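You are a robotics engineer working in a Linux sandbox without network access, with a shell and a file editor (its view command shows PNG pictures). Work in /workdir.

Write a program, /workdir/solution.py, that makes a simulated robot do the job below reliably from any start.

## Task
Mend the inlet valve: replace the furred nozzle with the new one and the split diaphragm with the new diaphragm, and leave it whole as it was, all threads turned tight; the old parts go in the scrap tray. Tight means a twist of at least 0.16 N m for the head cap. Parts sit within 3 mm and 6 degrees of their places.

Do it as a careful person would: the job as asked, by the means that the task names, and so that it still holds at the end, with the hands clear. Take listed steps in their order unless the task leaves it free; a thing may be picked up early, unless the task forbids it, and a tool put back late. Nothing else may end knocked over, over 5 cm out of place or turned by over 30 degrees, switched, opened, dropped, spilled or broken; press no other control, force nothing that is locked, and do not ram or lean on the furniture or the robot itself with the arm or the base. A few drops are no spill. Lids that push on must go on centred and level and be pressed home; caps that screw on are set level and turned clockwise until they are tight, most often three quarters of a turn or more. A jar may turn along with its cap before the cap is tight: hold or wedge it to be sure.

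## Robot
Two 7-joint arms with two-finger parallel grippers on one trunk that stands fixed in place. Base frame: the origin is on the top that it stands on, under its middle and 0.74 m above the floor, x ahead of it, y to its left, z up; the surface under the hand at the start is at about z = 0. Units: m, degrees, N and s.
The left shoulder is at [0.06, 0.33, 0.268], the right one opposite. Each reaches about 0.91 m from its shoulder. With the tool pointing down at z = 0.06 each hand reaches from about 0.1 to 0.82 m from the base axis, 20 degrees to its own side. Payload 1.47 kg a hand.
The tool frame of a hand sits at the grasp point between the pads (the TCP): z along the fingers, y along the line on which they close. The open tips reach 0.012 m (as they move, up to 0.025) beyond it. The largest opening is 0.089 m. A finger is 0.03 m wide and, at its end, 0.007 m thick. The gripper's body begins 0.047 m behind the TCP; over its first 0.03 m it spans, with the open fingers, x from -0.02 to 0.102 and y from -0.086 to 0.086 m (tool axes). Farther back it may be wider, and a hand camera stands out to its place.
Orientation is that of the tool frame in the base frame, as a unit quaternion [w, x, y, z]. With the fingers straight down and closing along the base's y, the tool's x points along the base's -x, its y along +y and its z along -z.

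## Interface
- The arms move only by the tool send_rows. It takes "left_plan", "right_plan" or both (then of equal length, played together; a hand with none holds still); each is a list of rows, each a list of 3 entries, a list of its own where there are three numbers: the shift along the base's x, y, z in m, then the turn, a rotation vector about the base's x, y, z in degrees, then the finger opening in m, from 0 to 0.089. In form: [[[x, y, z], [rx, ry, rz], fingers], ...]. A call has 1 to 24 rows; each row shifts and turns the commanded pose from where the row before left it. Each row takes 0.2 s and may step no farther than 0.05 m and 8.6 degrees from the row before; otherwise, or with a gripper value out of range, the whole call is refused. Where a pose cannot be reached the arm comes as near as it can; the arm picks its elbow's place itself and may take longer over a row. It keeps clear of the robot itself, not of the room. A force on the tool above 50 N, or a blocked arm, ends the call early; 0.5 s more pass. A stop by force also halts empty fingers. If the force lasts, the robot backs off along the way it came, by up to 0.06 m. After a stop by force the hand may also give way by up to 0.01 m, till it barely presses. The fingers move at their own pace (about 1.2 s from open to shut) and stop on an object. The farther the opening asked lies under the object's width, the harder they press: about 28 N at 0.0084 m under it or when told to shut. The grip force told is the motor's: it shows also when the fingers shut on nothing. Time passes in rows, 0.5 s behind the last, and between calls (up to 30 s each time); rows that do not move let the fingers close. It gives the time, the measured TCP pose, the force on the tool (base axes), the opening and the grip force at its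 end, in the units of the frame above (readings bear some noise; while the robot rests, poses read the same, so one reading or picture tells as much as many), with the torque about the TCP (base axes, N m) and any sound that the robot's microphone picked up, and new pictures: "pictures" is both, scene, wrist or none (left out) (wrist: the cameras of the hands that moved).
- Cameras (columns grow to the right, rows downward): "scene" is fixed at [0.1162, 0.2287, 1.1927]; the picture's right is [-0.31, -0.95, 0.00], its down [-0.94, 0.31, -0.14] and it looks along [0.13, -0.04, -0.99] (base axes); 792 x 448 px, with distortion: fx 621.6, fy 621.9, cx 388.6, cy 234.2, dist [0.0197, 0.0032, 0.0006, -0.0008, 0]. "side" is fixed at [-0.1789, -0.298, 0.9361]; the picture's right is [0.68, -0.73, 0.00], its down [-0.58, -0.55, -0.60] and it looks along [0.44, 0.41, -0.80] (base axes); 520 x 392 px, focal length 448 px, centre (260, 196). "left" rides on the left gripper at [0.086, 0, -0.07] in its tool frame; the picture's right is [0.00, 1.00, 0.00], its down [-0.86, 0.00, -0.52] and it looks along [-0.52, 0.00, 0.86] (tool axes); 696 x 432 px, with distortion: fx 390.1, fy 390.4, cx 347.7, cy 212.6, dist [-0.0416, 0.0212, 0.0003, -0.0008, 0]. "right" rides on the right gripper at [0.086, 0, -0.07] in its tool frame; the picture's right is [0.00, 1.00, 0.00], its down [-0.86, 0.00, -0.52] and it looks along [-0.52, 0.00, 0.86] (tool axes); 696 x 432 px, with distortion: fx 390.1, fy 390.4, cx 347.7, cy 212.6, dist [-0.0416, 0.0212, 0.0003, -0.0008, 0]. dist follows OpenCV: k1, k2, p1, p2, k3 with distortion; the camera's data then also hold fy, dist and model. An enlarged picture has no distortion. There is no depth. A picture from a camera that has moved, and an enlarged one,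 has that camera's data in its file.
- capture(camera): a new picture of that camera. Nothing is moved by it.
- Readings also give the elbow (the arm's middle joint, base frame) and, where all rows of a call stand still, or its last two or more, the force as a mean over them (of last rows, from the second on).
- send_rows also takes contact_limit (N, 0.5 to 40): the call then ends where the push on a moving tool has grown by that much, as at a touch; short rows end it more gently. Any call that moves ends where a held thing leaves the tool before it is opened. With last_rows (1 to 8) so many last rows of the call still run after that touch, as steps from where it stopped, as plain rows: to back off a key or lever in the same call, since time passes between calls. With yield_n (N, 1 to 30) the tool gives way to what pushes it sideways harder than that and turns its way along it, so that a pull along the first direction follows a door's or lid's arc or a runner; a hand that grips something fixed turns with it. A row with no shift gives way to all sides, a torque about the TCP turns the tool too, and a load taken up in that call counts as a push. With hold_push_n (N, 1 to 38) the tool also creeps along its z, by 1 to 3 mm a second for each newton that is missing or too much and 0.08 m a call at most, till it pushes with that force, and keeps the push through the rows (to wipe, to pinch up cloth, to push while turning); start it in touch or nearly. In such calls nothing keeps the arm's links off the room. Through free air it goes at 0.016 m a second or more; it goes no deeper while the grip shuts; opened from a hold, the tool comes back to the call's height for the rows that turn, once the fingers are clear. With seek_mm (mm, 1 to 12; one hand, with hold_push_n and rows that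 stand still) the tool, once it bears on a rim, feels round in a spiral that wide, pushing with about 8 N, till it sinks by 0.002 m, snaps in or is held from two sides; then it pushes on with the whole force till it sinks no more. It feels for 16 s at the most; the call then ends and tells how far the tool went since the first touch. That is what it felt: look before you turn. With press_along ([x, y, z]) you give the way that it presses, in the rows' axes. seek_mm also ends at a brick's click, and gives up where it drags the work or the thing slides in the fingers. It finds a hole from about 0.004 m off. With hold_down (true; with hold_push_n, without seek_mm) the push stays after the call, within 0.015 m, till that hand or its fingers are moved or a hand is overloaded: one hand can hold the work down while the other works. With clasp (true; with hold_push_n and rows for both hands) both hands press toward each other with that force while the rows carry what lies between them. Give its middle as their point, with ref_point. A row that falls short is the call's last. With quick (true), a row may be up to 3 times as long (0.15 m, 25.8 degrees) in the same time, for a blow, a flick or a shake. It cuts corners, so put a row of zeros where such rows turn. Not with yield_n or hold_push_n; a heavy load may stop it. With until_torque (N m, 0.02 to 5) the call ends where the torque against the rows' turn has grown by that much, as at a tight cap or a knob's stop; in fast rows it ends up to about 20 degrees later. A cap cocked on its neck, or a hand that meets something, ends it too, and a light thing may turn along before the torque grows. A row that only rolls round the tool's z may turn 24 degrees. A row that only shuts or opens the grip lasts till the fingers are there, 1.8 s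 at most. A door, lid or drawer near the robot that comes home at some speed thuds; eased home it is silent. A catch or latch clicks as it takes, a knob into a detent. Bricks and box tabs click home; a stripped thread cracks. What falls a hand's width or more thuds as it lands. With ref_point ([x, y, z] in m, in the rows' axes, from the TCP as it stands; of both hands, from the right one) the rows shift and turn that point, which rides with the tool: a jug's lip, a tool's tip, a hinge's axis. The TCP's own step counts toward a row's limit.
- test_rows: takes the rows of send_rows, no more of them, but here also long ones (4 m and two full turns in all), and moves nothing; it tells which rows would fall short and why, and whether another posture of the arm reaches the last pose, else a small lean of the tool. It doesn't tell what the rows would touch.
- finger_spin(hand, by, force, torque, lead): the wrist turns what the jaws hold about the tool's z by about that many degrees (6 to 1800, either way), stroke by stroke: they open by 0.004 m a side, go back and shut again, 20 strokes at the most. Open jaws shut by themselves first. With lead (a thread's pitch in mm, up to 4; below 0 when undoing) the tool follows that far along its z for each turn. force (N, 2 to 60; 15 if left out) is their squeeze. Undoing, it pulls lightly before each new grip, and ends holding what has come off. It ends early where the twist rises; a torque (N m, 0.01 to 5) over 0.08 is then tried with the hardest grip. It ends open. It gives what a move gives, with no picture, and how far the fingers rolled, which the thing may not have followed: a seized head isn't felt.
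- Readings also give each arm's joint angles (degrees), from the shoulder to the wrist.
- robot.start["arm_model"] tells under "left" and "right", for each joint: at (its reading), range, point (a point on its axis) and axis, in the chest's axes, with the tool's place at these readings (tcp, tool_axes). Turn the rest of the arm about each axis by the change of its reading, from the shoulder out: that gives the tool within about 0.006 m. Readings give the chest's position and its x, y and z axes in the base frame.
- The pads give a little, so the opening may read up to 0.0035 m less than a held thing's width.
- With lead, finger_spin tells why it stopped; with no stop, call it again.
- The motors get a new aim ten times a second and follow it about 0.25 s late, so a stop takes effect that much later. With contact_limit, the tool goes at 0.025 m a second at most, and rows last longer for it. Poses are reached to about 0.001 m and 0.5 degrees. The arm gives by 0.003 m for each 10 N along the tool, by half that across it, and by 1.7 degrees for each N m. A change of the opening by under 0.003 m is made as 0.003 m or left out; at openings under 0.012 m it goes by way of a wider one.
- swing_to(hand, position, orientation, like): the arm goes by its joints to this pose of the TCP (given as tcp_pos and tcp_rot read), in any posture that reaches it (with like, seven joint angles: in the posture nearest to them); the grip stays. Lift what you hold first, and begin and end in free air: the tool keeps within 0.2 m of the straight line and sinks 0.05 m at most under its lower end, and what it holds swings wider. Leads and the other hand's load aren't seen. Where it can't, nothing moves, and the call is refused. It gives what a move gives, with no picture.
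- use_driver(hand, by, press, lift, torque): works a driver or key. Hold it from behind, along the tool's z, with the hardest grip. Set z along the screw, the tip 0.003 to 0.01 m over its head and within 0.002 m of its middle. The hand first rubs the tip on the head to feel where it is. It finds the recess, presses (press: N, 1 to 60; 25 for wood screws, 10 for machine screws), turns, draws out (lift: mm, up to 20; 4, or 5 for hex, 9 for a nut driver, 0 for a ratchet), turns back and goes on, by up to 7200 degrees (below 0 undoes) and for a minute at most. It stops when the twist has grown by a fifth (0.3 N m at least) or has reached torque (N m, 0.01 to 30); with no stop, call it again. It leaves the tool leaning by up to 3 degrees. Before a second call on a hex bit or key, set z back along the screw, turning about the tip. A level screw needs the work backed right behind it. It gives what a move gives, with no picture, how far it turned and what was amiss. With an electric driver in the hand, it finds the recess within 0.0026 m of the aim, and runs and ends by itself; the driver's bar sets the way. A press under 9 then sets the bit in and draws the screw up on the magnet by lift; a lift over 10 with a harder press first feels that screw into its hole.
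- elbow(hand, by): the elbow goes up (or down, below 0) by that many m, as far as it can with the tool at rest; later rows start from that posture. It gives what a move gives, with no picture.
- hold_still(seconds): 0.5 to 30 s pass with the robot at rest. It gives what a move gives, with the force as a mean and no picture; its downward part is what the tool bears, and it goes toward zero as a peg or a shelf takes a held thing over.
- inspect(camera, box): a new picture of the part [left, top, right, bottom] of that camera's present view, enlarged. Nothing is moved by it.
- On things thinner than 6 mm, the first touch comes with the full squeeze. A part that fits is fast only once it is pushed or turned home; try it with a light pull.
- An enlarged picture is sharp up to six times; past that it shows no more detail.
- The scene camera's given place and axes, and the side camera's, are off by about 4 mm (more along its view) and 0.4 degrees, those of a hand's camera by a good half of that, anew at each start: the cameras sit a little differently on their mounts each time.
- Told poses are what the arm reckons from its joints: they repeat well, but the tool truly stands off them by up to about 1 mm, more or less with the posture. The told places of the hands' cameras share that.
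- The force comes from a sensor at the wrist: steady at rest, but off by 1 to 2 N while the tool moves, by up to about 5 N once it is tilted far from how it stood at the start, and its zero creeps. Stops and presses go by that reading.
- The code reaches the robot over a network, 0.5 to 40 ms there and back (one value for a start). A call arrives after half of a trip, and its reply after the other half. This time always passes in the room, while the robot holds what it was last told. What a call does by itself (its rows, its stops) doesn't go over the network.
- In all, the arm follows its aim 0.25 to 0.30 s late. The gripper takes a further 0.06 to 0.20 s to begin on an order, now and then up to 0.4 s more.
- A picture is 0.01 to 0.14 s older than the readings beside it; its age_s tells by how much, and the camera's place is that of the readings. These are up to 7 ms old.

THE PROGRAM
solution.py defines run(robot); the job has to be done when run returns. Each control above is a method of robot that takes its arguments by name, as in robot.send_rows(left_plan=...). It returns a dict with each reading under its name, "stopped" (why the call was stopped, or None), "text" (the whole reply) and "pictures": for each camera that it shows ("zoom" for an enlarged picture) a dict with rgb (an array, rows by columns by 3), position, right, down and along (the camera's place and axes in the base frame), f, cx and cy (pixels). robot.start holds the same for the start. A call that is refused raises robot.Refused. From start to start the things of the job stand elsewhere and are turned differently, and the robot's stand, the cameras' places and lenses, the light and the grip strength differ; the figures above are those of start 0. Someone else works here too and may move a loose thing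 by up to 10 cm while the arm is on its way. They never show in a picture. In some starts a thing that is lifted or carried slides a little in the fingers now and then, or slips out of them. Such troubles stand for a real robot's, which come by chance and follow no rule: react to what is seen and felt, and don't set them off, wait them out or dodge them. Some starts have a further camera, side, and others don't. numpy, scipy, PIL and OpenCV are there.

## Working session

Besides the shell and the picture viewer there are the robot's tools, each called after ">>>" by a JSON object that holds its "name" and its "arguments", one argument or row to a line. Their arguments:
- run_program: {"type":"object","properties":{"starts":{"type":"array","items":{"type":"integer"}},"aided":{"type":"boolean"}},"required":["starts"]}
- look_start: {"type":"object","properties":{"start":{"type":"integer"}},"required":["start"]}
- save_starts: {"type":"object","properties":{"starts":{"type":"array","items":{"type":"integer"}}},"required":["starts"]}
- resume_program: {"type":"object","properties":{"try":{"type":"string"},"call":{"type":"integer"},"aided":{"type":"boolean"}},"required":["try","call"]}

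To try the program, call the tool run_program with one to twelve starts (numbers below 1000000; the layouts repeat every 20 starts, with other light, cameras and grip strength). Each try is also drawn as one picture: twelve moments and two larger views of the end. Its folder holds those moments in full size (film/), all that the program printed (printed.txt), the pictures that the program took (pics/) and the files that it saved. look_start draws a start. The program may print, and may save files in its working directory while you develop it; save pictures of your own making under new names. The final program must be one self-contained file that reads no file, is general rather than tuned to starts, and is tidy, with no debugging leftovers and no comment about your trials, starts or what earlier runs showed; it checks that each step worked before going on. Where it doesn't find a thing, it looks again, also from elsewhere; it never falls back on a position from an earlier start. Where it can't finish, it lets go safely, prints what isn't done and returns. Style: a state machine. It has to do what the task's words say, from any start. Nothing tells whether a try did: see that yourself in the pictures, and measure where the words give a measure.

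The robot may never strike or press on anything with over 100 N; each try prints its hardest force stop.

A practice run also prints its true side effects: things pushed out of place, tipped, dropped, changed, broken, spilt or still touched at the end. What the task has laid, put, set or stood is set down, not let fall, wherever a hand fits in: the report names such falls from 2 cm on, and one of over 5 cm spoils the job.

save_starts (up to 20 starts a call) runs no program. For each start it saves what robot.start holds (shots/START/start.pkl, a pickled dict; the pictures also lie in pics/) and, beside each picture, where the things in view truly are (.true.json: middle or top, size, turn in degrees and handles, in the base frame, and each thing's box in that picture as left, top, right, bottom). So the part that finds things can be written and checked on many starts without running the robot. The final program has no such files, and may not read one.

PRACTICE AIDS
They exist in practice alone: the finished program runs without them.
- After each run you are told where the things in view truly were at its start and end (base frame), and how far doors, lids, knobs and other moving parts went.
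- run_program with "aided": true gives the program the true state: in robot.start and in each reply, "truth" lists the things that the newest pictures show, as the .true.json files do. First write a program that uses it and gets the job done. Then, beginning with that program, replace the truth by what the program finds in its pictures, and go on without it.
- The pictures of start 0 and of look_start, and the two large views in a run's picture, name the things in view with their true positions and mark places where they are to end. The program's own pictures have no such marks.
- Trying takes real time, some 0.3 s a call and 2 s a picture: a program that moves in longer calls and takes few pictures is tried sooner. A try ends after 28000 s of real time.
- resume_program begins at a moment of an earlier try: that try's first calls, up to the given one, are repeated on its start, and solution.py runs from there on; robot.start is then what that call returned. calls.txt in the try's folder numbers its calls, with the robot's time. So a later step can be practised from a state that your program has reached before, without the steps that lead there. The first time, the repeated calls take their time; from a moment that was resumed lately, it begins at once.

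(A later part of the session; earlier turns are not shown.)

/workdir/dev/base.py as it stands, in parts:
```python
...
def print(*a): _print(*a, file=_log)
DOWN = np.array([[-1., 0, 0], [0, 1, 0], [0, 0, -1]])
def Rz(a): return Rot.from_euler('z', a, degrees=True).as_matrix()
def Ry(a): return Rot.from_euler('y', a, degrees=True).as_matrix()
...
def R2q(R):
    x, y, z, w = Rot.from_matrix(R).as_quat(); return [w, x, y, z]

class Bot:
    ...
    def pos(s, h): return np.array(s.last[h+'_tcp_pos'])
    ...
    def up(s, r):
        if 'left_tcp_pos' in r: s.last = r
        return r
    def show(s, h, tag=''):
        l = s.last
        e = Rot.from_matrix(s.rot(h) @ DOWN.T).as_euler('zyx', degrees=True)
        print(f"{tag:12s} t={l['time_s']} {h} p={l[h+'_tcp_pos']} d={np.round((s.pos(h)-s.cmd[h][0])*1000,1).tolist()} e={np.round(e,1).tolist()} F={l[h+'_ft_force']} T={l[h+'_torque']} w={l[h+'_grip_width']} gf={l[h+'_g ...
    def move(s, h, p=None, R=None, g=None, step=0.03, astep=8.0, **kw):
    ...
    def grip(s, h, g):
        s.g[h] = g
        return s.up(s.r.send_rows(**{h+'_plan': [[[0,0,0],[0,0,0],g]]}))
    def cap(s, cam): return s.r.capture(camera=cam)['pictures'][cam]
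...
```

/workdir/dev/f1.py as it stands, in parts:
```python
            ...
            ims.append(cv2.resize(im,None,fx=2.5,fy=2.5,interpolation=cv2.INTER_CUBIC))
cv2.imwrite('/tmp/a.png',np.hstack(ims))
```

View /tmp/a1.png

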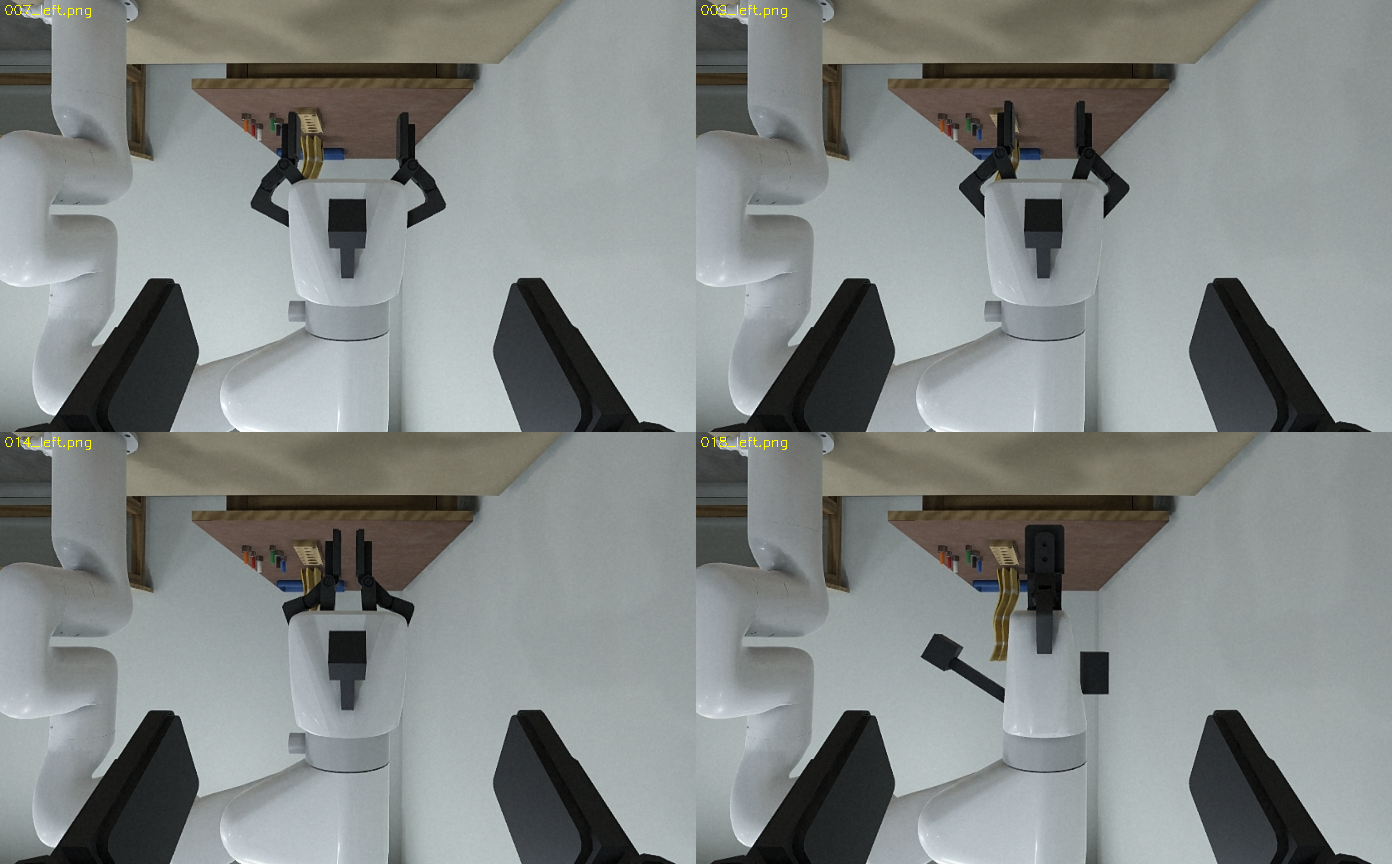

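View /tmp/a2.png

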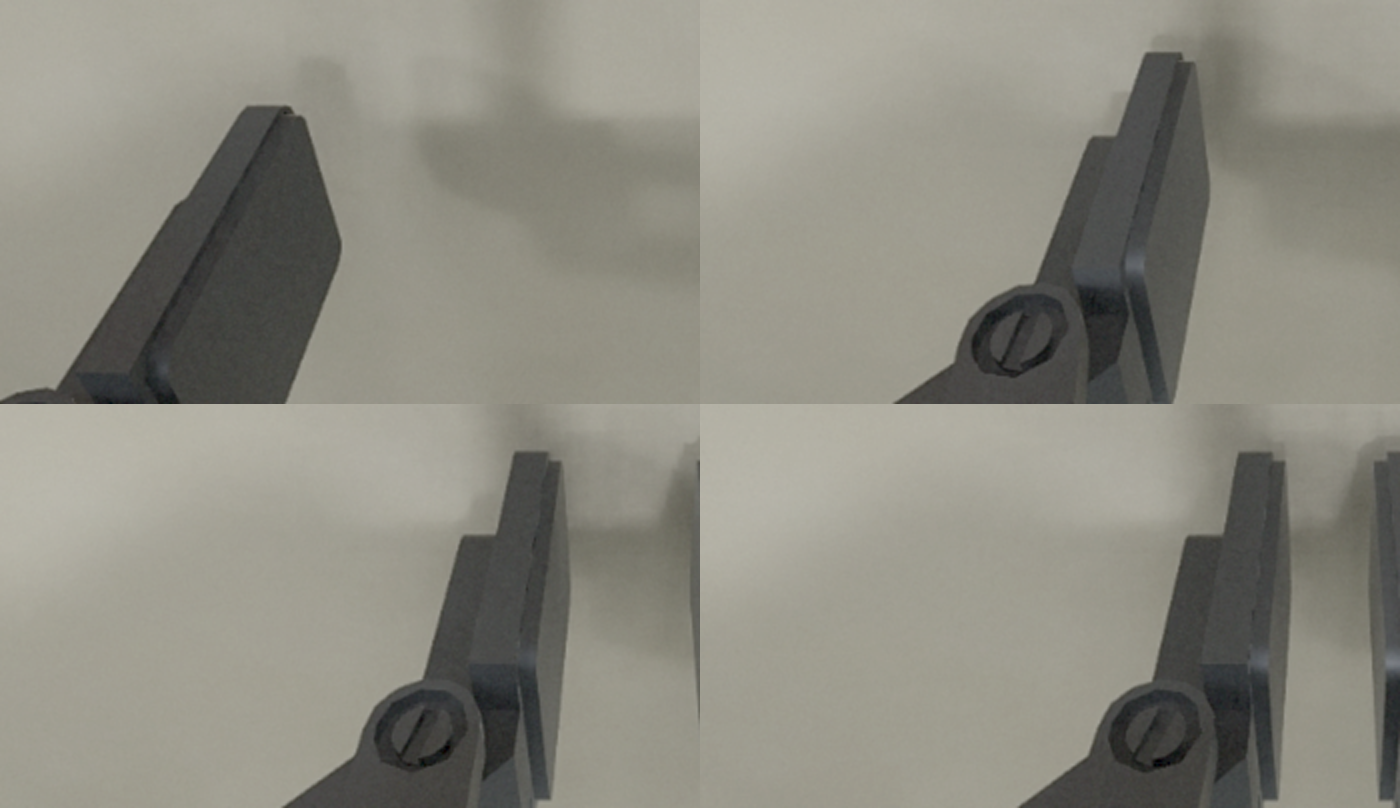

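```bash
cd /workdir; cat > dev/e9.py <<'E'
def run(robot):
    b = Bot(robot)
    for hh in ('left','right'):
        p=b.pos(hh); b.move(hh,[p[0],p[1],max(p[2],0.42)])
    def station(hh,az,r,z,lean,spin=0):
        sg = 1 if hh=='left' else -1
        th = -sg*az
        p = np.array([0.06,0.33*sg,0])+Rz(th)@[r,0,0]+[0,0,z]
        return p, Rz(th)@Ry(-lean)@Rz(180+spin)@DOWN
    def swing(hh,az,r,z,lean):
        p,R=station(hh,az,r,z,lean)
        b.up(robot.swing_to(hand=hh,position=p.tolist(),orientation=R2q(R),like=[az,-20,0,90,0,100,0])); b.cmd[hh]=(p,R); b.show(hh,'swing')
    def arc(hh,a,c):
        n=max(2,int(abs(a[0]-c[0])/25)+1)
        for i in range(1,n+1):
            q=np.array(a)+(np.array(c)-a)*i/n
            b.move(hh,*station(hh,*q),step=0.045)
        b.show(hh,'arc')
    P=(-55,0.33,0.40,0)
    swing('left',*P); swing('right',*P)
    b.cap('scene')
    for hh in ('left','right'):
        S=[P,(0,0.38,0.38,25),(50,0.38,0.38,25)]
        arc(hh,S[0],S[1]); robot.hold_still(seconds=0.5); b.cap(hh)
        arc(hh,S[1],S[2]); robot.hold_still(seconds=0.5); b.cap(hh)
        if hh=='left': arc(hh,S[2],P)
    arc('right',S[2],(0,0.3,0.3,0))
    for g in (0.06,0.03):
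        b.grip('right',g); b.up(robot.hold_still(seconds=0.5)); b.cap('right'); print('W',b.last['right_grip_width'])
E
cat dev/base.py dev/e9.py > solution.py
```

```text
(no output)
```

>>> {"name": "run_program", "arguments": {
  "starts": [0,1,2,3,4,5,6,7,8,9],
  "aided": true
}}

```text
start 0: the program ran to its end; ended at 44 s after 39 calls; force stops 0; side effects: none; picture: runs/011_start0/film.png
truly, at the start (base frame, m): new nozzle middle [0.488, 0.216, 0.014], turned -126.0 degrees; new diaphragm middle [0.261, 0.242, 0.007], turned 151.0 degrees; float arm middle [0.33, 0.077, 0.147], turned -90.0 degrees; pivot pin middle [0.327, 0.115, 0.177], turned -90.0 degrees; head cap middle [0.33, 0.175, 0.141], turned -90.0 degrees; scrap tray top [0.253, -0.18, 0.004], turned -87.0 degrees
truly, at the end (base frame, m): new nozzle middle [0.488, 0.216, 0.014], turned -126.0 degrees; new diaphragm middle [0.261, 0.242, 0.007], turned 151.0 degrees; float arm middle [0.33, 0.077, 0.147], turned -90.0 degrees; pivot pin middle [0.327, 0.115, 0.177], turned -90.0 degrees; head cap middle [0.33, 0.175, 0.141], turned -90.0 degrees; scrap tray top [0.253, -0.18, 0.004], turned -87.0 degrees; scrap tray middle [0.253, -0.18, 0.015], turned -87.0 degrees; leaflet middle [0.519, 0.473, 0.133], turned -89.0 degrees; spares block middle [0.267, 0.379, 0.009], turned -100.0 degrees

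start 1: the program ran to its end; ended at 46 s after 39 calls; force stops 0; side effects: none; picture: runs/011_start1/film.png
truly, at the start (base frame, m): new nozzle middle [0.383, 0.048, 0.014], turned 74.0 degrees; new diaphragm middle [0.263, 0.045, 0.007], turned -54.0 degrees; float arm middle [0.28, -0.123, 0.147], turned -90.0 degrees; pivot pin middle [0.277, -0.085, 0.177], turned -90.0 degrees; head cap middle [0.28, -0.025, 0.141], turned -90.0 degrees; scrap tray top [0.197, -0.349, 0.004], turned -108.0 degrees; leaflet middle [0.531, 0.16, 0.133], turned -90.0 degrees
truly, at the end (base frame, m): new nozzle middle [0.383, 0.048, 0.014], turned 74.0 degrees; new diaphragm middle [0.263, 0.045, 0.007], turned -54.0 degrees; float arm middle [0.28, -0.123, 0.147], turned -90.0 degrees; pivot pin middle [0.277, -0.085, 0.177], turned -90.0 degrees; head cap middle [0.28, -0.025, 0.141], turned -90.0 degrees; scrap tray top [0.197, -0.349, 0.004], turned -108.0 degrees; scrap tray middle [0.197, -0.349, 0.015], turned -108.0 degrees

start 2: the program ran to its end; ended at 44 s after 39 calls; force stops 0; side effects: none; picture: runs/011_start2/film.png
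truly, at the start (base frame, m): new nozzle middle [0.34, 0.242, 0.014], turned 163.0 degrees; new diaphragm middle [0.337, 0.122, 0.011], turned 99.0 degrees; float arm middle [0.28, 0.027, 0.147], turned -90.0 degrees; pivot pin middle [0.277, 0.065, 0.177], turned -90.0 degrees; head cap middle [0.28, 0.125, 0.141], turned -90.0 degrees; scrap tray top [0.247, -0.258, 0.004], turned -81.0 degrees; spares block middle [0.172, 0.263, 0.009], turned -117.0 degrees; leaflet middle [0.576, 0.427, 0.133], turned -84.0 degrees; scrap tray middle [0.247, -0.258, 0.015], turned -81.0 degrees
truly, at the end (base frame, m): new nozzle middle [0.34, 0.242, 0.014], turned 163.0 degrees; new diaphragm middle [0.337, 0.122, 0.011], turned 99.0 degrees; float arm middle [0.28, 0.027, 0.147], turned -90.0 degrees; pivot pin middle [0.277, 0.065, 0.177], turned -90.0 degrees; head cap middle [0.28, 0.125, 0.141], turned -90.0 degrees; scrap tray top [0.247, -0.258, 0.004], turned -81.0 degrees; scrap tray middle [0.247, -0.258, 0.015], turned -81.0 degrees

start 3: the program ran to its end; ended at 45 s after 39 calls; force stops 0; side effects: none; picture: runs/011_start3/film.png
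truly, at the start (base frame, m): new nozzle middle [0.432, -0.035, 0.014], turned -51.0 degrees; new diaphragm middle [0.254, -0.015, 0.007], turned -65.0 degrees; float arm middle [0.33, -0.023, 0.147], turned -90.0 degrees; pivot pin middle [0.327, 0.015, 0.177], turned -90.0 degrees; head cap middle [0.33, 0.075, 0.141], turned -90.0 degrees; scrap tray top [0.397, -0.235, 0.004], turned -55.0 degrees; leaflet middle [0.593, 0.243, 0.133], turned -96.0 degrees; scrap tray middle [0.397, -0.235, 0.015], turned -55.0 degrees
truly, at the end (base frame, m): new nozzle middle [0.432, -0.035, 0.014], turned -51.0 degrees; new diaphragm middle [0.254, -0.015, 0.007], turned -65.0 degrees; float arm middle [0.33, -0.023, 0.147], turned -90.0 degrees; pivot pin middle [0.327, 0.015, 0.177], turned -90.0 degrees; head cap middle [0.33, 0.075, 0.141], turned -90.0 degrees; scrap tray top [0.397, -0.235, 0.004], turned -55.0 degrees; scrap tray middle [0.397, -0.235, 0.015], turned -55.0 degrees

start 4: the program ran to its end; ended at 43 s after 39 calls; force stops 0; side effects: none; picture: runs/011_start4/film.png
truly, at the start (base frame, m): new nozzle middle [0.454, -0.153, 0.014], turned -139.0 degrees; new diaphragm middle [0.386, 0.153, 0.007], turned 53.0 degrees; float arm middle [0.33, -0.173, 0.147], turned -90.0 degrees; pivot pin middle [0.327, -0.135, 0.177], turned -90.0 degrees; head cap middle [0.33, -0.075, 0.141], turned -90.0 degrees; scrap tray top [0.247, -0.447, 0.004], turned -55.0 degrees; leaflet middle [0.61, 0.153, 0.133], turned -93.0 degrees; spares block middle [0.198, -0.029, 0.009], turned -95.0 degrees; scrap tray middle [0.247, -0.447, 0.015], turned -55.0 degrees
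truly, at the end (base frame, m): new nozzle middle [0.454, -0.153, 0.014], turned -139.0 degrees; new diaphragm middle [0.386, 0.153, 0.007], turned 53.0 degrees; float arm middle [0.33, -0.173, 0.147], turned -90.0 degrees; pivot pin middle [0.327, -0.135, 0.177], turned -90.0 degrees; head cap middle [0.33, -0.075, 0.141], turned -90.0 degrees; scrap tray top [0.247, -0.447, 0.004], turned -55.0 degrees; scrap tray middle [0.247, -0.447, 0.015], turned -55.0 degrees; spares block middle [0.198, -0.029, 0.009], turned -95.0 degrees

start 5: the program ran to its end; ended at 46 s after 39 calls; force stops 0; side effects: none; picture: runs/011_start5/film.png
truly, at the start (base frame, m): new nozzle middle [0.251, 0.089, 0.014], turned 165.0 degrees; new diaphragm middle [0.416, 0.256, 0.007], turned 127.0 degrees; float arm middle [0.33, 0.077, 0.147], turned -90.0 degrees; pivot pin middle [0.327, 0.115, 0.177], turned -90.0 degrees; head cap middle [0.33, 0.175, 0.141], turned -90.0 degrees; scrap tray top [0.242, -0.195, 0.004], turned -125.0 degrees; spares block middle [0.267, 0.333, 0.009], turned -66.0 degrees; scrap tray middle [0.242, -0.195, 0.015], turned -125.0 degrees; leaflet middle [0.64, 0.431, 0.133], turned -94.0 degrees
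truly, at the end (base frame, m): new nozzle middle [0.251, 0.089, 0.014], turned 165.0 degrees; new diaphragm middle [0.416, 0.256, 0.007], turned 127.0 degrees; float arm middle [0.33, 0.077, 0.147], turned -90.0 degrees; pivot pin middle [0.327, 0.115, 0.177], turned -90.0 degrees; head cap middle [0.33, 0.175, 0.141], turned -90.0 degrees; scrap tray top [0.242, -0.195, 0.004], turned -125.0 degrees; scrap tray middle [0.242, -0.195, 0.015], turned -125.0 degrees

start 6: the program ran to its end; ended at 44 s after 39 calls; force stops 0; side effects: none; picture: runs/011_start6/film.png
truly, at the start (base frame, m): new nozzle middle [0.193, 0.054, 0.014], turned 110.0 degrees; new diaphragm middle [0.267, 0.128, 0.007], turned 75.0 degrees; float arm middle [0.33, 0.077, 0.147], turned -90.0 degrees; pivot pin middle [0.327, 0.115, 0.177], turned -90.0 degrees; head cap middle [0.33, 0.175, 0.141], turned -90.0 degrees; scrap tray top [0.45, -0.175, 0.004], turned -98.0 degrees
truly, at the end (base frame, m): new nozzle middle [0.193, 0.054, 0.014], turned 110.0 degrees; new diaphragm middle [0.267, 0.128, 0.007], turned 75.0 degrees; float arm middle [0.33, 0.077, 0.147], turned -90.0 degrees; pivot pin middle [0.327, 0.115, 0.177], turned -90.0 degrees; head cap middle [0.33, 0.175, 0.141], turned -90.0 degrees; scrap tray top [0.45, -0.175, 0.004], turned -98.0 degrees; scrap tray middle [0.45, -0.175, 0.015], turned -98.0 degrees; leaflet middle [0.521, 0.479, 0.133], turned -74.0 degrees

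start 7: the program ran to its end; ended at 45 s after 39 calls; force stops 0; side effects: none; picture: runs/011_start7/film.png
truly, at the start (base frame, m): new nozzle middle [0.51, 0.004, 0.014], turned 95.0 degrees; new diaphragm middle [0.212, 0.272, 0.015], turned -88.0 degrees; float arm middle [0.33, -0.023, 0.147], turned -90.0 degrees; pivot pin middle [0.327, 0.015, 0.177], turned -90.0 degrees; head cap middle [0.33, 0.075, 0.141], turned -90.0 degrees; scrap tray top [0.233, -0.29, 0.004], turned -81.0 degrees; scrap tray middle [0.233, -0.29, 0.015], turned -81.0 degrees
truly, at the end (base frame, m): new nozzle middle [0.51, 0.004, 0.014], turned 95.0 degrees; new diaphragm middle [0.212, 0.272, 0.015], turned -88.0 degrees; float arm middle [0.33, -0.023, 0.147], turned -90.0 degrees; pivot pin middle [0.327, 0.015, 0.177], turned -90.0 degrees; head cap middle [0.33, 0.075, 0.141], turned -90.0 degrees; scrap tray top [0.233, -0.29, 0.004], turned -81.0 degrees; scrap tray middle [0.233, -0.29, 0.015], turned -81.0 degrees

start 8: the program ran to its end; ended at 45 s after 39 calls; force stops 0; side effects: none; picture: runs/011_start8/film.png
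truly, at the start (base frame, m): new nozzle middle [0.165, 0.222, 0.014], turned 88.0 degrees; new diaphragm middle [0.081, 0.193, 0.007], turned -164.0 degrees; float arm middle [0.18, -0.123, 0.147], turned -90.0 degrees; pivot pin middle [0.177, -0.085, 0.177], turned -90.0 degrees; head cap middle [0.18, -0.025, 0.141], turned -90.0 degrees; scrap tray middle [0.201, -0.351, 0.015], turned -82.0 degrees; leaflet middle [0.422, 0.221, 0.133], turned -70.0 degrees
truly, at the end (base frame, m): new nozzle middle [0.165, 0.222, 0.014], turned 88.0 degrees; new diaphragm middle [0.081, 0.193, 0.007], turned -164.0 degrees; float arm middle [0.18, -0.123, 0.147], turned -90.0 degrees; pivot pin middle [0.177, -0.085, 0.177], turned -90.0 degrees; head cap middle [0.18, -0.025, 0.141], turned -90.0 degrees; scrap tray top [0.201, -0.351, 0.004], turned -82.0 degrees; scrap tray middle [0.201, -0.351, 0.015], turned -82.0 degrees

start 9: the program ran to its end; ended at 44 s after 39 calls; force stops 0; side effects: none; picture: runs/011_start9/film.png
truly, at the start (base frame, m): new nozzle middle [0.105, -0.006, 0.014], turned 78.0 degrees; new diaphragm middle [0.143, -0.162, 0.007], turned 126.0 degrees; float arm middle [0.23, -0.123, 0.147], turned -90.0 degrees; pivot pin middle [0.227, -0.085, 0.177], turned -90.0 degrees; head cap middle [0.23, -0.025, 0.141], turned -90.0 degrees; scrap tray top [0.316, -0.355, 0.004], turned -100.0 degrees; scrap tray middle [0.316, -0.355, 0.015], turned -100.0 degrees; leaflet middle [0.533, 0.168, 0.133], turned -91.0 degrees
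truly, at the end (base frame, m): new nozzle middle [0.105, -0.006, 0.014], turned 78.0 degrees; new diaphragm middle [0.143, -0.162, 0.007], turned 126.0 degrees; float arm middle [0.23, -0.123, 0.147], turned -90.0 degrees; pivot pin middle [0.227, -0.085, 0.177], turned -90.0 degrees; head cap middle [0.23, -0.025, 0.141], turned -90.0 degrees; scrap tray top [0.316, -0.355, 0.004], turned -100.0 degrees; scrap tray middle [0.316, -0.355, 0.015], turned -100.0 degrees
```

>>> {"name": "run_program", "arguments": {
  "starts": [10,11,12,13,14,15,16,17,18,19],
  "aided": true
}}

```text
start 10: the program ran to its end; ended at 42 s after 39 calls; force stops 0; side effects: none; picture: runs/012_start10/film.png
truly, at the start (base frame, m): new nozzle middle [0.191, 0.203, 0.014], turned 0.0 degrees; new diaphragm middle [0.404, 0.104, 0.007], turned 118.0 degrees; float arm middle [0.33, 0.077, 0.147], turned -90.0 degrees; pivot pin middle [0.327, 0.115, 0.177], turned -90.0 degrees; head cap middle [0.33, 0.175, 0.141], turned -90.0 degrees; scrap tray top [0.181, -0.096, 0.004], turned -67.0 degrees
truly, at the end (base frame, m): new nozzle middle [0.191, 0.203, 0.014], turned 0.0 degrees; new diaphragm middle [0.404, 0.104, 0.007], turned 118.0 degrees; float arm middle [0.33, 0.077, 0.147], turned -90.0 degrees; pivot pin middle [0.327, 0.115, 0.177], turned -90.0 degrees; head cap middle [0.33, 0.175, 0.141], turned -90.0 degrees; scrap tray top [0.181, -0.096, 0.004], turned -67.0 degrees; scrap tray middle [0.181, -0.096, 0.015], turned -67.0 degrees

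start 11: the program ran to its end; ended at 44 s after 39 calls; force stops 0; side effects: none; picture: runs/012_start11/film.png
truly, at the start (base frame, m): new nozzle middle [0.346, -0.074, 0.008], turned 90.0 degrees; new diaphragm middle [0.174, -0.086, 0.007], turned 53.0 degrees; float arm middle [0.28, -0.073, 0.147], turned -90.0 degrees; pivot pin middle [0.277, -0.035, 0.177], turned -90.0 degrees; head cap middle [0.28, 0.025, 0.141], turned -90.0 degrees; scrap tray top [0.231, -0.282, 0.004], turned -89.0 degrees; leaflet middle [0.549, 0.239, 0.133], turned -89.0 degrees; spares block middle [0.294, 0.161, 0.009], turned -89.0 degrees; scrap tray middle [0.231, -0.282, 0.015], turned -89.0 degrees
truly, at the end (base frame, m): new nozzle middle [0.346, -0.074, 0.008], turned 90.0 degrees; new diaphragm middle [0.174, -0.086, 0.007], turned 53.0 degrees; float arm middle [0.28, -0.073, 0.147], turned -90.0 degrees; pivot pin middle [0.277, -0.035, 0.177], turned -90.0 degrees; head cap middle [0.28, 0.025, 0.141], turned -90.0 degrees; scrap tray top [0.231, -0.282, 0.004], turned -89.0 degrees; scrap tray middle [0.231, -0.282, 0.015], turned -89.0 degrees

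start 12: the program ran to its end; ended at 43 s after 39 calls; force stops 0; side effects: none; picture: runs/012_start12/film.png
truly, at the start (base frame, m): new nozzle middle [0.39, 0.156, 0.014], turned -56.0 degrees; new diaphragm middle [0.325, 0.262, 0.007], turned 57.0 degrees; float arm middle [0.33, -0.123, 0.147], turned -90.0 degrees; pivot pin middle [0.327, -0.085, 0.177], turned -90.0 degrees; head cap middle [0.33, -0.025, 0.141], turned -90.0 degrees; scrap tray top [0.245, -0.323, 0.004], turned -64.0 degrees; spares block middle [0.305, 0.164, 0.009], turned -81.0 degrees; leaflet middle [0.604, 0.179, 0.133], turned -74.0 degrees; scrap tray middle [0.245, -0.323, 0.015], turned -64.0 degrees
truly, at the end (base frame, m): new nozzle middle [0.39, 0.156, 0.014], turned -56.0 degrees; new diaphragm middle [0.325, 0.262, 0.007], turned 57.0 degrees; float arm middle [0.33, -0.123, 0.147], turned -90.0 degrees; pivot pin middle [0.327, -0.085, 0.177], turned -90.0 degrees; head cap middle [0.33, -0.025, 0.141], turned -90.0 degrees; scrap tray top [0.245, -0.323, 0.004], turned -64.0 degrees; scrap tray middle [0.245, -0.323, 0.015], turned -64.0 degrees

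start 13: the program ran to its end; ended at 43 s after 39 calls; force stops 0; side effects: none; picture: runs/012_start13/film.png
truly, at the start (base frame, m): new nozzle middle [0.17, 0.235, 0.014], turned 127.0 degrees; new diaphragm middle [0.276, 0.351, 0.007], turned -123.0 degrees; float arm middle [0.23, 0.027, 0.147], turned -90.0 degrees; pivot pin middle [0.227, 0.065, 0.177], turned -90.0 degrees; head cap middle [0.23, 0.125, 0.141], turned -90.0 degrees; scrap tray top [0.15, -0.177, 0.004], turned -98.0 degrees; leaflet middle [0.51, 0.272, 0.133], turned -104.0 degrees
truly, at the end (base frame, m): new nozzle middle [0.17, 0.235, 0.014], turned 127.0 degrees; new diaphragm middle [0.276, 0.351, 0.007], turned -123.0 degrees; float arm middle [0.23, 0.027, 0.147], turned -90.0 degrees; pivot pin middle [0.227, 0.065, 0.177], turned -90.0 degrees; head cap middle [0.23, 0.125, 0.141], turned -90.0 degrees; scrap tray top [0.15, -0.177, 0.004], turned -98.0 degrees; scrap tray middle [0.15, -0.177, 0.015], turned -98.0 degrees

start 14: the program ran to its end; ended at 45 s after 39 calls; force stops 0; side effects: none; picture: runs/012_start14/film.png
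truly, at the start (base frame, m): new nozzle middle [0.253, 0.295, 0.014], turned -1.0 degrees; new diaphragm middle [0.322, 0.289, 0.007], turned -84.0 degrees; float arm middle [0.28, -0.073, 0.147], turned -90.0 degrees; pivot pin middle [0.277, -0.035, 0.177], turned -90.0 degrees; head cap middle [0.28, 0.025, 0.141], turned -90.0 degrees; scrap tray top [0.38, -0.358, 0.004], turned -113.0 degrees; leaflet middle [0.52, 0.212, 0.133], turned -92.0 degrees
truly, at the end (base frame, m): new nozzle middle [0.253, 0.295, 0.014], turned -1.0 degrees; new diaphragm middle [0.322, 0.289, 0.007], turned -84.0 degrees; float arm middle [0.28, -0.073, 0.147], turned -90.0 degrees; pivot pin middle [0.277, -0.035, 0.177], turned -90.0 degrees; head cap middle [0.28, 0.025, 0.141], turned -90.0 degrees; scrap tray top [0.38, -0.358, 0.004], turned -113.0 degrees; scrap tray middle [0.38, -0.358, 0.015], turned -113.0 degrees

start 15: the program ran to its end; ended at 47 s after 39 calls; force stops 0; side effects: none; picture: runs/012_start15/film.png
truly, at the start (base frame, m): new nozzle middle [0.379, 0.112, 0.014], turned 91.0 degrees; new diaphragm middle [0.393, 0.244, 0.007], turned -108.0 degrees; float arm middle [0.33, -0.073, 0.147], turned -90.0 degrees; pivot pin middle [0.327, -0.035, 0.177], turned -90.0 degrees; head cap middle [0.33, 0.025, 0.141], turned -90.0 degrees; scrap tray top [0.318, -0.342, 0.004], turned -77.0 degrees; leaflet middle [0.608, 0.156, 0.133], turned -74.0 degrees; spares block middle [0.189, 0.075, 0.009], turned -127.0 degrees; scrap tray middle [0.318, -0.342, 0.015], turned -77.0 degrees
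truly, at the end (base frame, m): new nozzle middle [0.379, 0.112, 0.014], turned 91.0 degrees; new diaphragm middle [0.393, 0.244, 0.007], turned -108.0 degrees; float arm middle [0.33, -0.073, 0.147], turned -90.0 degrees; pivot pin middle [0.327, -0.035, 0.177], turned -90.0 degrees; head cap middle [0.33, 0.025, 0.141], turned -90.0 degrees; scrap tray top [0.318, -0.342, 0.004], turned -77.0 degrees; scrap tray middle [0.318, -0.342, 0.015], turned -77.0 degrees

start 16: the program ran to its end; ended at 46 s after 39 calls; force stops 0; side effects: none; picture: runs/012_start16/film.png
truly, at the start (base frame, m): new nozzle middle [0.262, 0.3, 0.014], turned -91.0 degrees; new diaphragm middle [0.341, 0.244, 0.007], turned -128.0 degrees; float arm middle [0.28, -0.073, 0.147], turned -90.0 degrees; pivot pin middle [0.277, -0.035, 0.177], turned -90.0 degrees; head cap middle [0.28, 0.025, 0.141], turned -90.0 degrees; scrap tray top [0.217, -0.304, 0.004], turned -117.0 degrees; leaflet middle [0.542, 0.215, 0.133], turned -110.0 degrees; spares block middle [0.233, 0.2, 0.009], turned -63.0 degrees; scrap tray middle [0.217, -0.304, 0.015], turned -117.0 degrees
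truly, at the end (base frame, m): new nozzle middle [0.262, 0.3, 0.014], turned -91.0 degrees; new diaphragm middle [0.341, 0.244, 0.007], turned -128.0 degrees; float arm middle [0.28, -0.073, 0.147], turned -90.0 degrees; pivot pin middle [0.277, -0.035, 0.177], turned -90.0 degrees; head cap middle [0.28, 0.025, 0.141], turned -90.0 degrees; scrap tray top [0.217, -0.304, 0.004], turned -117.0 degrees; scrap tray middle [0.217, -0.304, 0.015], turned -117.0 degrees

start 17: the program ran to its end; ended at 46 s after 39 calls; force stops 0; side effects: none; picture: runs/012_start17/film.png
truly, at the start (base frame, m): new nozzle middle [0.134, 0.126, 0.014], turned -147.0 degrees; new diaphragm middle [0.301, 0.294, 0.007], turned 46.0 degrees; float arm middle [0.28, -0.073, 0.147], turned -90.0 degrees; pivot pin middle [0.277, -0.035, 0.177], turned -90.0 degrees; head cap middle [0.28, 0.025, 0.141], turned -90.0 degrees; scrap tray top [0.201, -0.323, 0.004], turned -100.0 degrees; scrap tray middle [0.201, -0.323, 0.015], turned -100.0 degrees; leaflet middle [0.586, 0.215, 0.133], turned -84.0 degrees
truly, at the end (base frame, m): new nozzle middle [0.134, 0.126, 0.014], turned -147.0 degrees; new diaphragm middle [0.301, 0.294, 0.007], turned 46.0 degrees; float arm middle [0.28, -0.073, 0.147], turned -90.0 degrees; pivot pin middle [0.277, -0.035, 0.177], turned -90.0 degrees; head cap middle [0.28, 0.025, 0.141], turned -90.0 degrees; scrap tray top [0.201, -0.323, 0.004], turned -100.0 degrees; scrap tray middle [0.201, -0.323, 0.015], turned -100.0 degrees

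start 18: the program ran to its end; ended at 45 s after 39 calls; force stops 0; side effects: none; picture: runs/012_start18/film.png
truly, at the start (base frame, m): new nozzle middle [0.37, 0.326, 0.014], turned 31.0 degrees; new diaphragm middle [0.285, 0.27, 0.025], turned 18.0 degrees; float arm middle [0.33, 0.027, 0.147], turned -90.0 degrees; pivot pin middle [0.327, 0.065, 0.177], turned -90.0 degrees; head cap middle [0.33, 0.125, 0.141], turned -90.0 degrees; scrap tray top [0.253, -0.196, 0.004], turned -127.0 degrees; leaflet middle [0.58, 0.381, 0.133], turned -75.0 degrees; spares block middle [0.266, 0.246, 0.009], turned -63.0 degrees
truly, at the end (base frame, m): new nozzle middle [0.37, 0.326, 0.014], turned 31.0 degrees; new diaphragm middle [0.285, 0.27, 0.025], turned 18.0 degrees; float arm middle [0.33, 0.027, 0.147], turned -90.0 degrees; pivot pin middle [0.327, 0.065, 0.177], turned -90.0 degrees; head cap middle [0.33, 0.125, 0.141], turned -90.0 degrees; scrap tray top [0.253, -0.196, 0.004], turned -127.0 degrees; scrap tray middle [0.253, -0.196, 0.015], turned -127.0 degrees

start 19: the program ran to its end; ended at 43 s after 39 calls; force stops 0; side effects: none; picture: runs/012_start19/film.png
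truly, at the start (base frame, m): new nozzle middle [0.306, 0.115, 0.014], turned -74.0 degrees; new diaphragm middle [0.133, 0.028, 0.016], turned 163.0 degrees; float arm middle [0.23, -0.173, 0.147], turned -90.0 degrees; pivot pin middle [0.227, -0.135, 0.177], turned -90.0 degrees; head cap middle [0.23, -0.075, 0.141], turned -90.0 degrees; leaflet middle [0.552, 0.083, 0.133], turned -91.0 degrees; scrap tray middle [0.221, -0.437, 0.015], turned -79.0 degrees
truly, at the end (base frame, m): new nozzle middle [0.306, 0.115, 0.014], turned -74.0 degrees; new diaphragm middle [0.133, 0.028, 0.016], turned 163.0 degrees; float arm middle [0.23, -0.173, 0.147], turned -90.0 degrees; pivot pin middle [0.227, -0.135, 0.177], turned -90.0 degrees; head cap middle [0.23, -0.075, 0.141], turned -90.0 degrees; scrap tray top [0.221, -0.437, 0.004], turned -79.0 degrees; scrap tray middle [0.221, -0.437, 0.015], turned -79.0 degrees
```

```bash
cd /workdir; ls runs/011_start0/pics | tr '\n' ' '; cut -c1-260 runs/011_start0/log.txt | sed 's/F=.*J=/J=/'; cat > dev/m2.py <<'E'
import sys, cv2, numpy as np, glob
# usage: m2.py cols scale glob1 glob2 ...
cols=int(sys.argv[1]); sc=float(sys.argv[2]); ims=[]
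for g in sys.argv[3:]:
    for f in sorted(glob.glob(g)):
        im=cv2.resize(cv2.imread(f),(int(696*sc),int(432*sc)),interpolation=cv2.INTER_AREA)
        cv2.putText(im,f.replace('runs/','').replace('/pics','').replace('.png','')[-30:],(3,12),0,0.4,(0,255,255),1); ims.append(im)
while len(ims)%cols: ims.append(ims[0]*0)
cv2.imwrite('/tmp/a.png',np.vstack([np.hstack(ims[i:i+cols]) for i in range(0,len(ims),cols)]))
E
```

```text
000_left.json 000_left.png 000_right.json 000_right.png 000_scene.json 000_scene.png 000_side.json 000_side.png 006_scene.json 006_scene.png 011_left.json 011_left.png 017_left.json 017_left.png 029_right.json 029_right.png 035_right.json 035_right.png 042_right.json 042_right.png 046_right.json 046_right.png swing        t=4.7 left p=[0.2491, 0.6007, 0.3999] d=[-0.2, 0.4, -0.1] e=[-125.0, 0.1, -0.1] J=[-53.5, -26.6, -1.0, 113.9, -0.6, 92.7, 0.6] stop=None
swing        t=8.2 right p=[0.249, -0.6001, 0.4003] d=[-0.3, 0.2, 0.3] e=[124.8, 0.2, -0.2] J=[-51.4, -26.7, -2.4, 114.0, -1.3, 92.7, 1.5] stop=None
arc          t=11.9 left p=[0.4401, 0.3296, 0.3801] d=[0.1, -0.4, 0.1] e=[-179.9, -24.8, -0.1] J=[-24.6, -40.9, 17.1, 133.9, 17.1, 61.5, -14.0] stop=None
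arc          t=16.8 left p=[0.3038, 0.039, 0.3796] d=[-0.5, 0.1, -0.4] e=[127.4, -16.1, -19.6] J=[4.0, -47.4, 30.0, 132.9, 32.3, 67.6, -26.4] stop=None
arc          t=25.0 left p=[0.2501, 0.5998, 0.4002] d=[0.8, -0.5, 0.2] e=[-125.0, 0.1, 0.2] J=[-48.7, -26.9, -4.2, 114.1, -2.1, 92.6, 2.5] stop=None
arc          t=28.4 right p=[0.4399, -0.33, 0.3795] d=[-0.1, 0.0, -0.5] e=[-180.0, -25.0, 0.1] J=[-24.5, -40.9, 17.0, 134.1, 17.1, 61.3, -14.1] stop=None
arc          t=33.3 right p=[0.304, -0.039, 0.3804] d=[-0.3, -0.1, 0.4] e=[-127.3, -15.8, 19.6] J=[3.9, -47.2, 30.0, 132.6, 32.3, 67.9, -26.6] stop=None
arc          t=38.6 right p=[0.3609, -0.3291, 0.3002] d=[0.9, 0.9, 0.2] e=[179.9, 0.0, -0.0] J=[-24.1, -37.5, 18.1, 136.2, 11.0, 80.1, -11.4] stop=None
W 0.06
W 0.03
```

```bash
cd /workdir; python3 dev/m2.py 5 0.55 $(for s in 011_start0 011_start5 011_start8 011_start9 012_start12 012_start19; do for n in 006 011 017 029 035; do echo "runs/$s/pics/${n}_*.png"; done; done)
```

```text
(no output)
```

View /tmp/a.png

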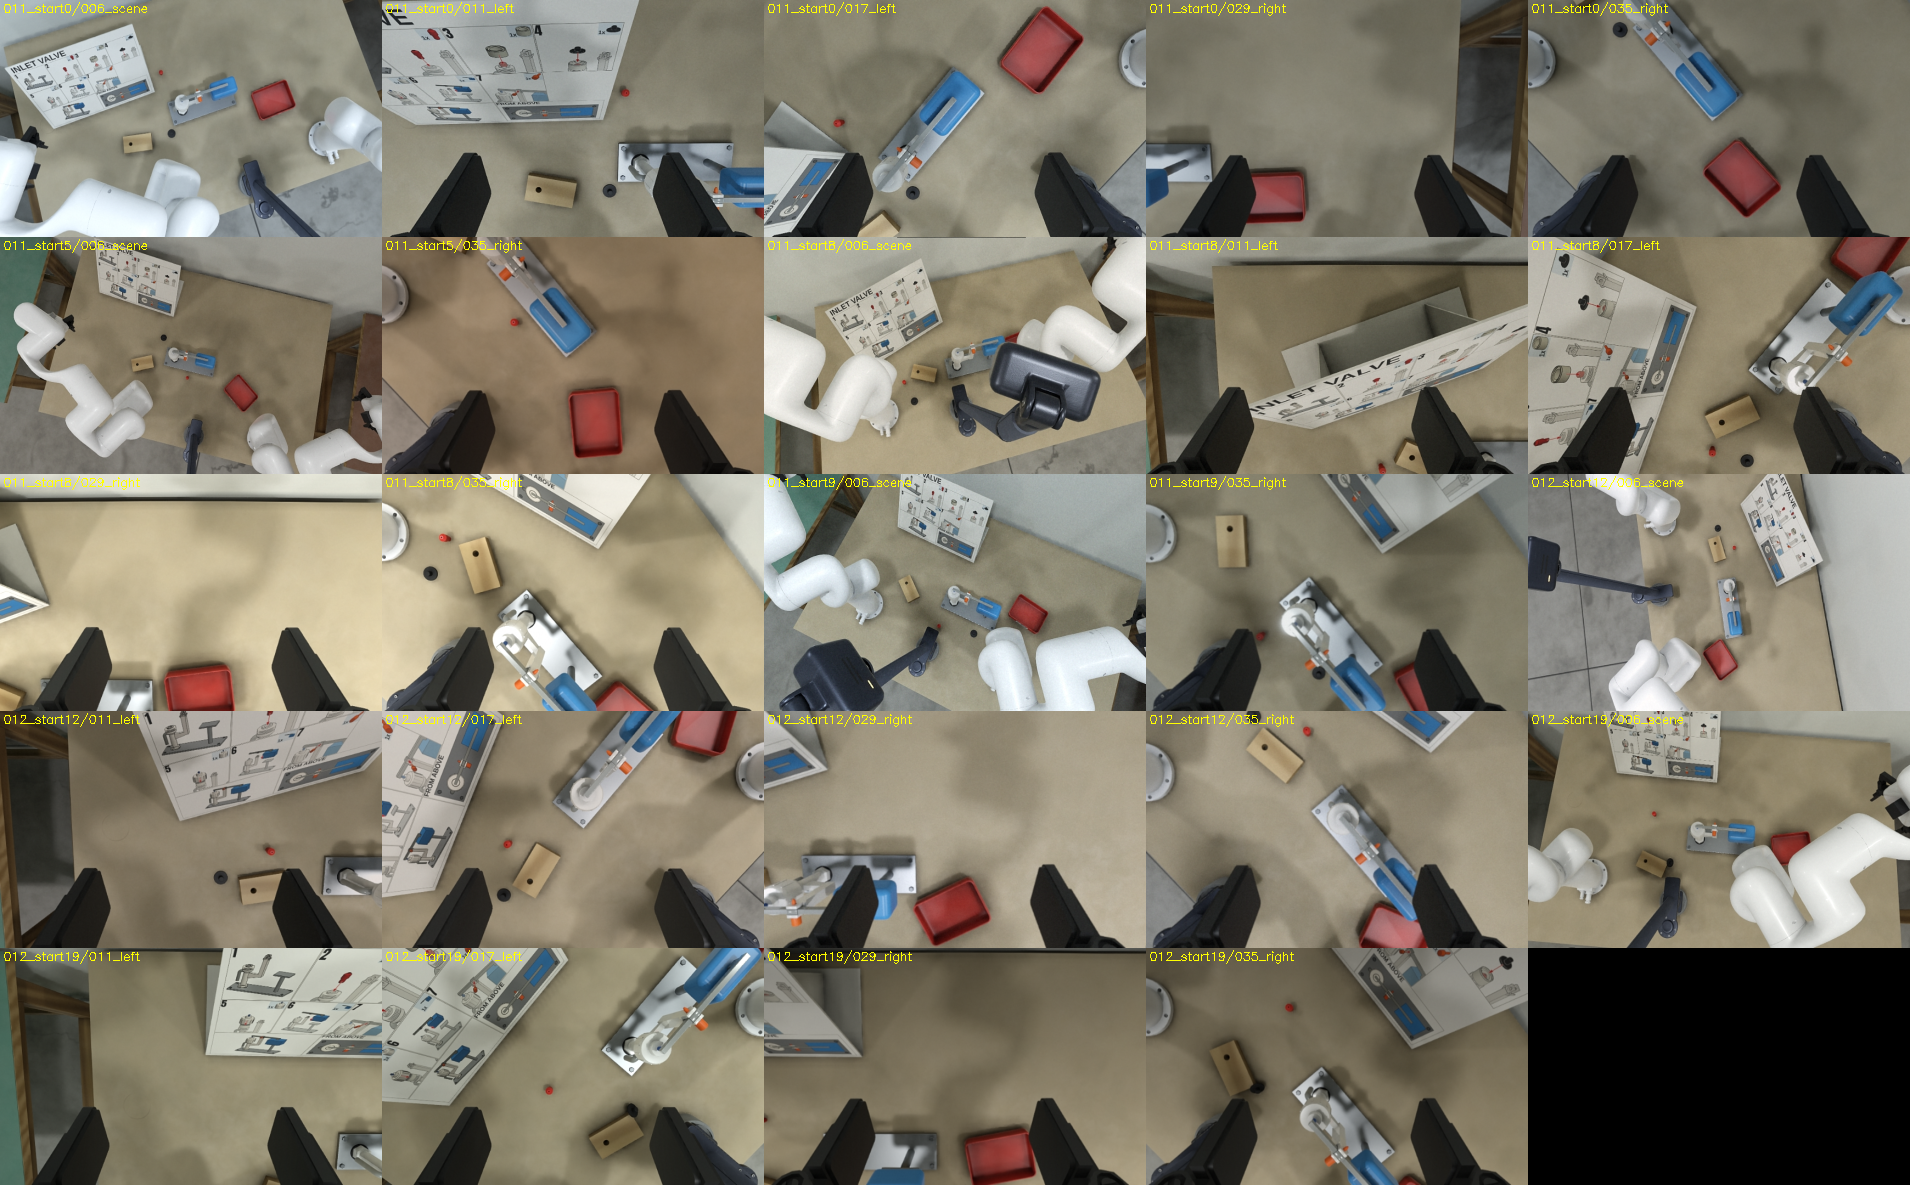

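```bash
cd /workdir; for s in 011_start1 011_start5 011_start9; do echo $s $(ls runs/$s/pics | tr '\n' ' '); done; cat runs/011_start5/calls.txt | head -50 | cut -c1-100; ls runs/011_start5; df -h . | tail -1; cat shots/0/pics/000_scene.true.json | head -c 1500
```

```text
011_start1 000_left.json 000_left.png 000_right.json 000_right.png 000_scene.json 000_scene.png 000_side.json 000_side.png 006_scene.json 006_scene.png 012_left.json 012_left.png 017_left.json 017_left.png 029_right.json 029_right.png 035_right.json 035_right.png 042_right.json 042_right.png 046_right.json 046_right.png
011_start5 000_left.json 000_left.png 000_right.json 000_right.png 000_scene.json 000_scene.png 000_side.json 000_side.png 006_scene.json 006_scene.png 012_left.json 012_left.png 018_left.json 018_left.png 030_right.json 030_right.png 035_right.json 035_right.png 043_right.json 043_right.png 046_right.json 046_right.png
011_start9 000_left.json 000_left.png 000_right.json 000_right.png 000_scene.json 000_scene.png 000_side.json 000_side.png 006_scene.json 006_scene.png 012_left.json 012_left.png 018_left.json 018_left.png 030_right.json 030_right.png 035_right.json 035_right.png 042_right.json 042_right.png 046_right.json 046_right.png
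1 1.0 s send_rows
2 2.0 s send_rows
3 5.6 s swing_to
4 9.0 s swing_to
5 9.1 s capture
6 11.0 s send_rows
7 12.2 s send_rows
8 13.4 s send_rows
9 14.4 s hold_still
10 14.5 s capture
11 16.5 s send_rows
12 17.6 s send_rows
13 18.8 s send_rows
14 19.9 s hold_still
15 19.9 s capture
16 21.3 s send_rows
17 22.6 s send_rows
18 23.8 s send_rows
19 25.8 s send_rows
20 26.9 s send_rows
21 28.1 s send_rows
22 29.3 s send_rows
23 30.5 s send_rows
24 31.5 s hold_still
25 31.5 s capture
26 32.7 s send_rows
27 33.9 s send_rows
28 35.1 s send_rows
29 36.1 s hold_still
30 36.1 s capture
31 38.1 s send_rows
32 39.3 s send_rows
33 40.5 s send_rows
34 42.5 s send_rows
35 43.5 s hold_still
36 43.5 s capture
37 44.9 s send_rows
38 45.9 s hold_still
39 45.9 s capture
calls.txt
film
film.png
log.txt
pics
printed.txt
solution.py
/dev/vda        252G  1.9G   80G   3% /
{"time_s": 0.0, "things": [{"name": "new nozzle", "centre": [0.488, 0.216, 0.014], "size": [0.016, 0.016, 0.027], "yaw": -126.0, "tilt": 0, "foot_top_z": [0.0, 0.027], "box": [330, 132, 338, 143]}, {"name": "new diaphragm", "centre": [0.261, 0.242, 0.007], "size": [0.032, 0.032, 0.013], "yaw": 151.0, "tilt": 0, "foot_top_z": [0.0, 0.013], "box": [347, 244, 364, 261]}, {"name": "float arm", "centre": [0.33, 0.077, 0.147], "size": [0.208, 0.054, 0.074], "yaw": -90.0, "tilt": 0, "foot_top_z": [0.11, 0.184], "box": [373, 144, 493, 193]}, {"name": "pivot pin", "centre": [0.327, 0.115, 0.177], "size": [0.013, 0.013, 0.042], "yaw": -90.0, "tilt": 93, "foot_top_z": [0.169, 0.185], "box": [407, 168, 419, 193]}, {"name": "head cap", "centre": [0.33, 0.175, 0.141], "size": [0.051, 0.051, 0.058], "yaw": -90.0, "tilt": 0, "foot_top_z": [0.112, 0.171], "box": [363, 179, 392, 212]}, {"name": "scrap tray", "top": [0.253, -0.18, 0.004], "size": [0.144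, 0.104], "yaw": -87.0}]}
```

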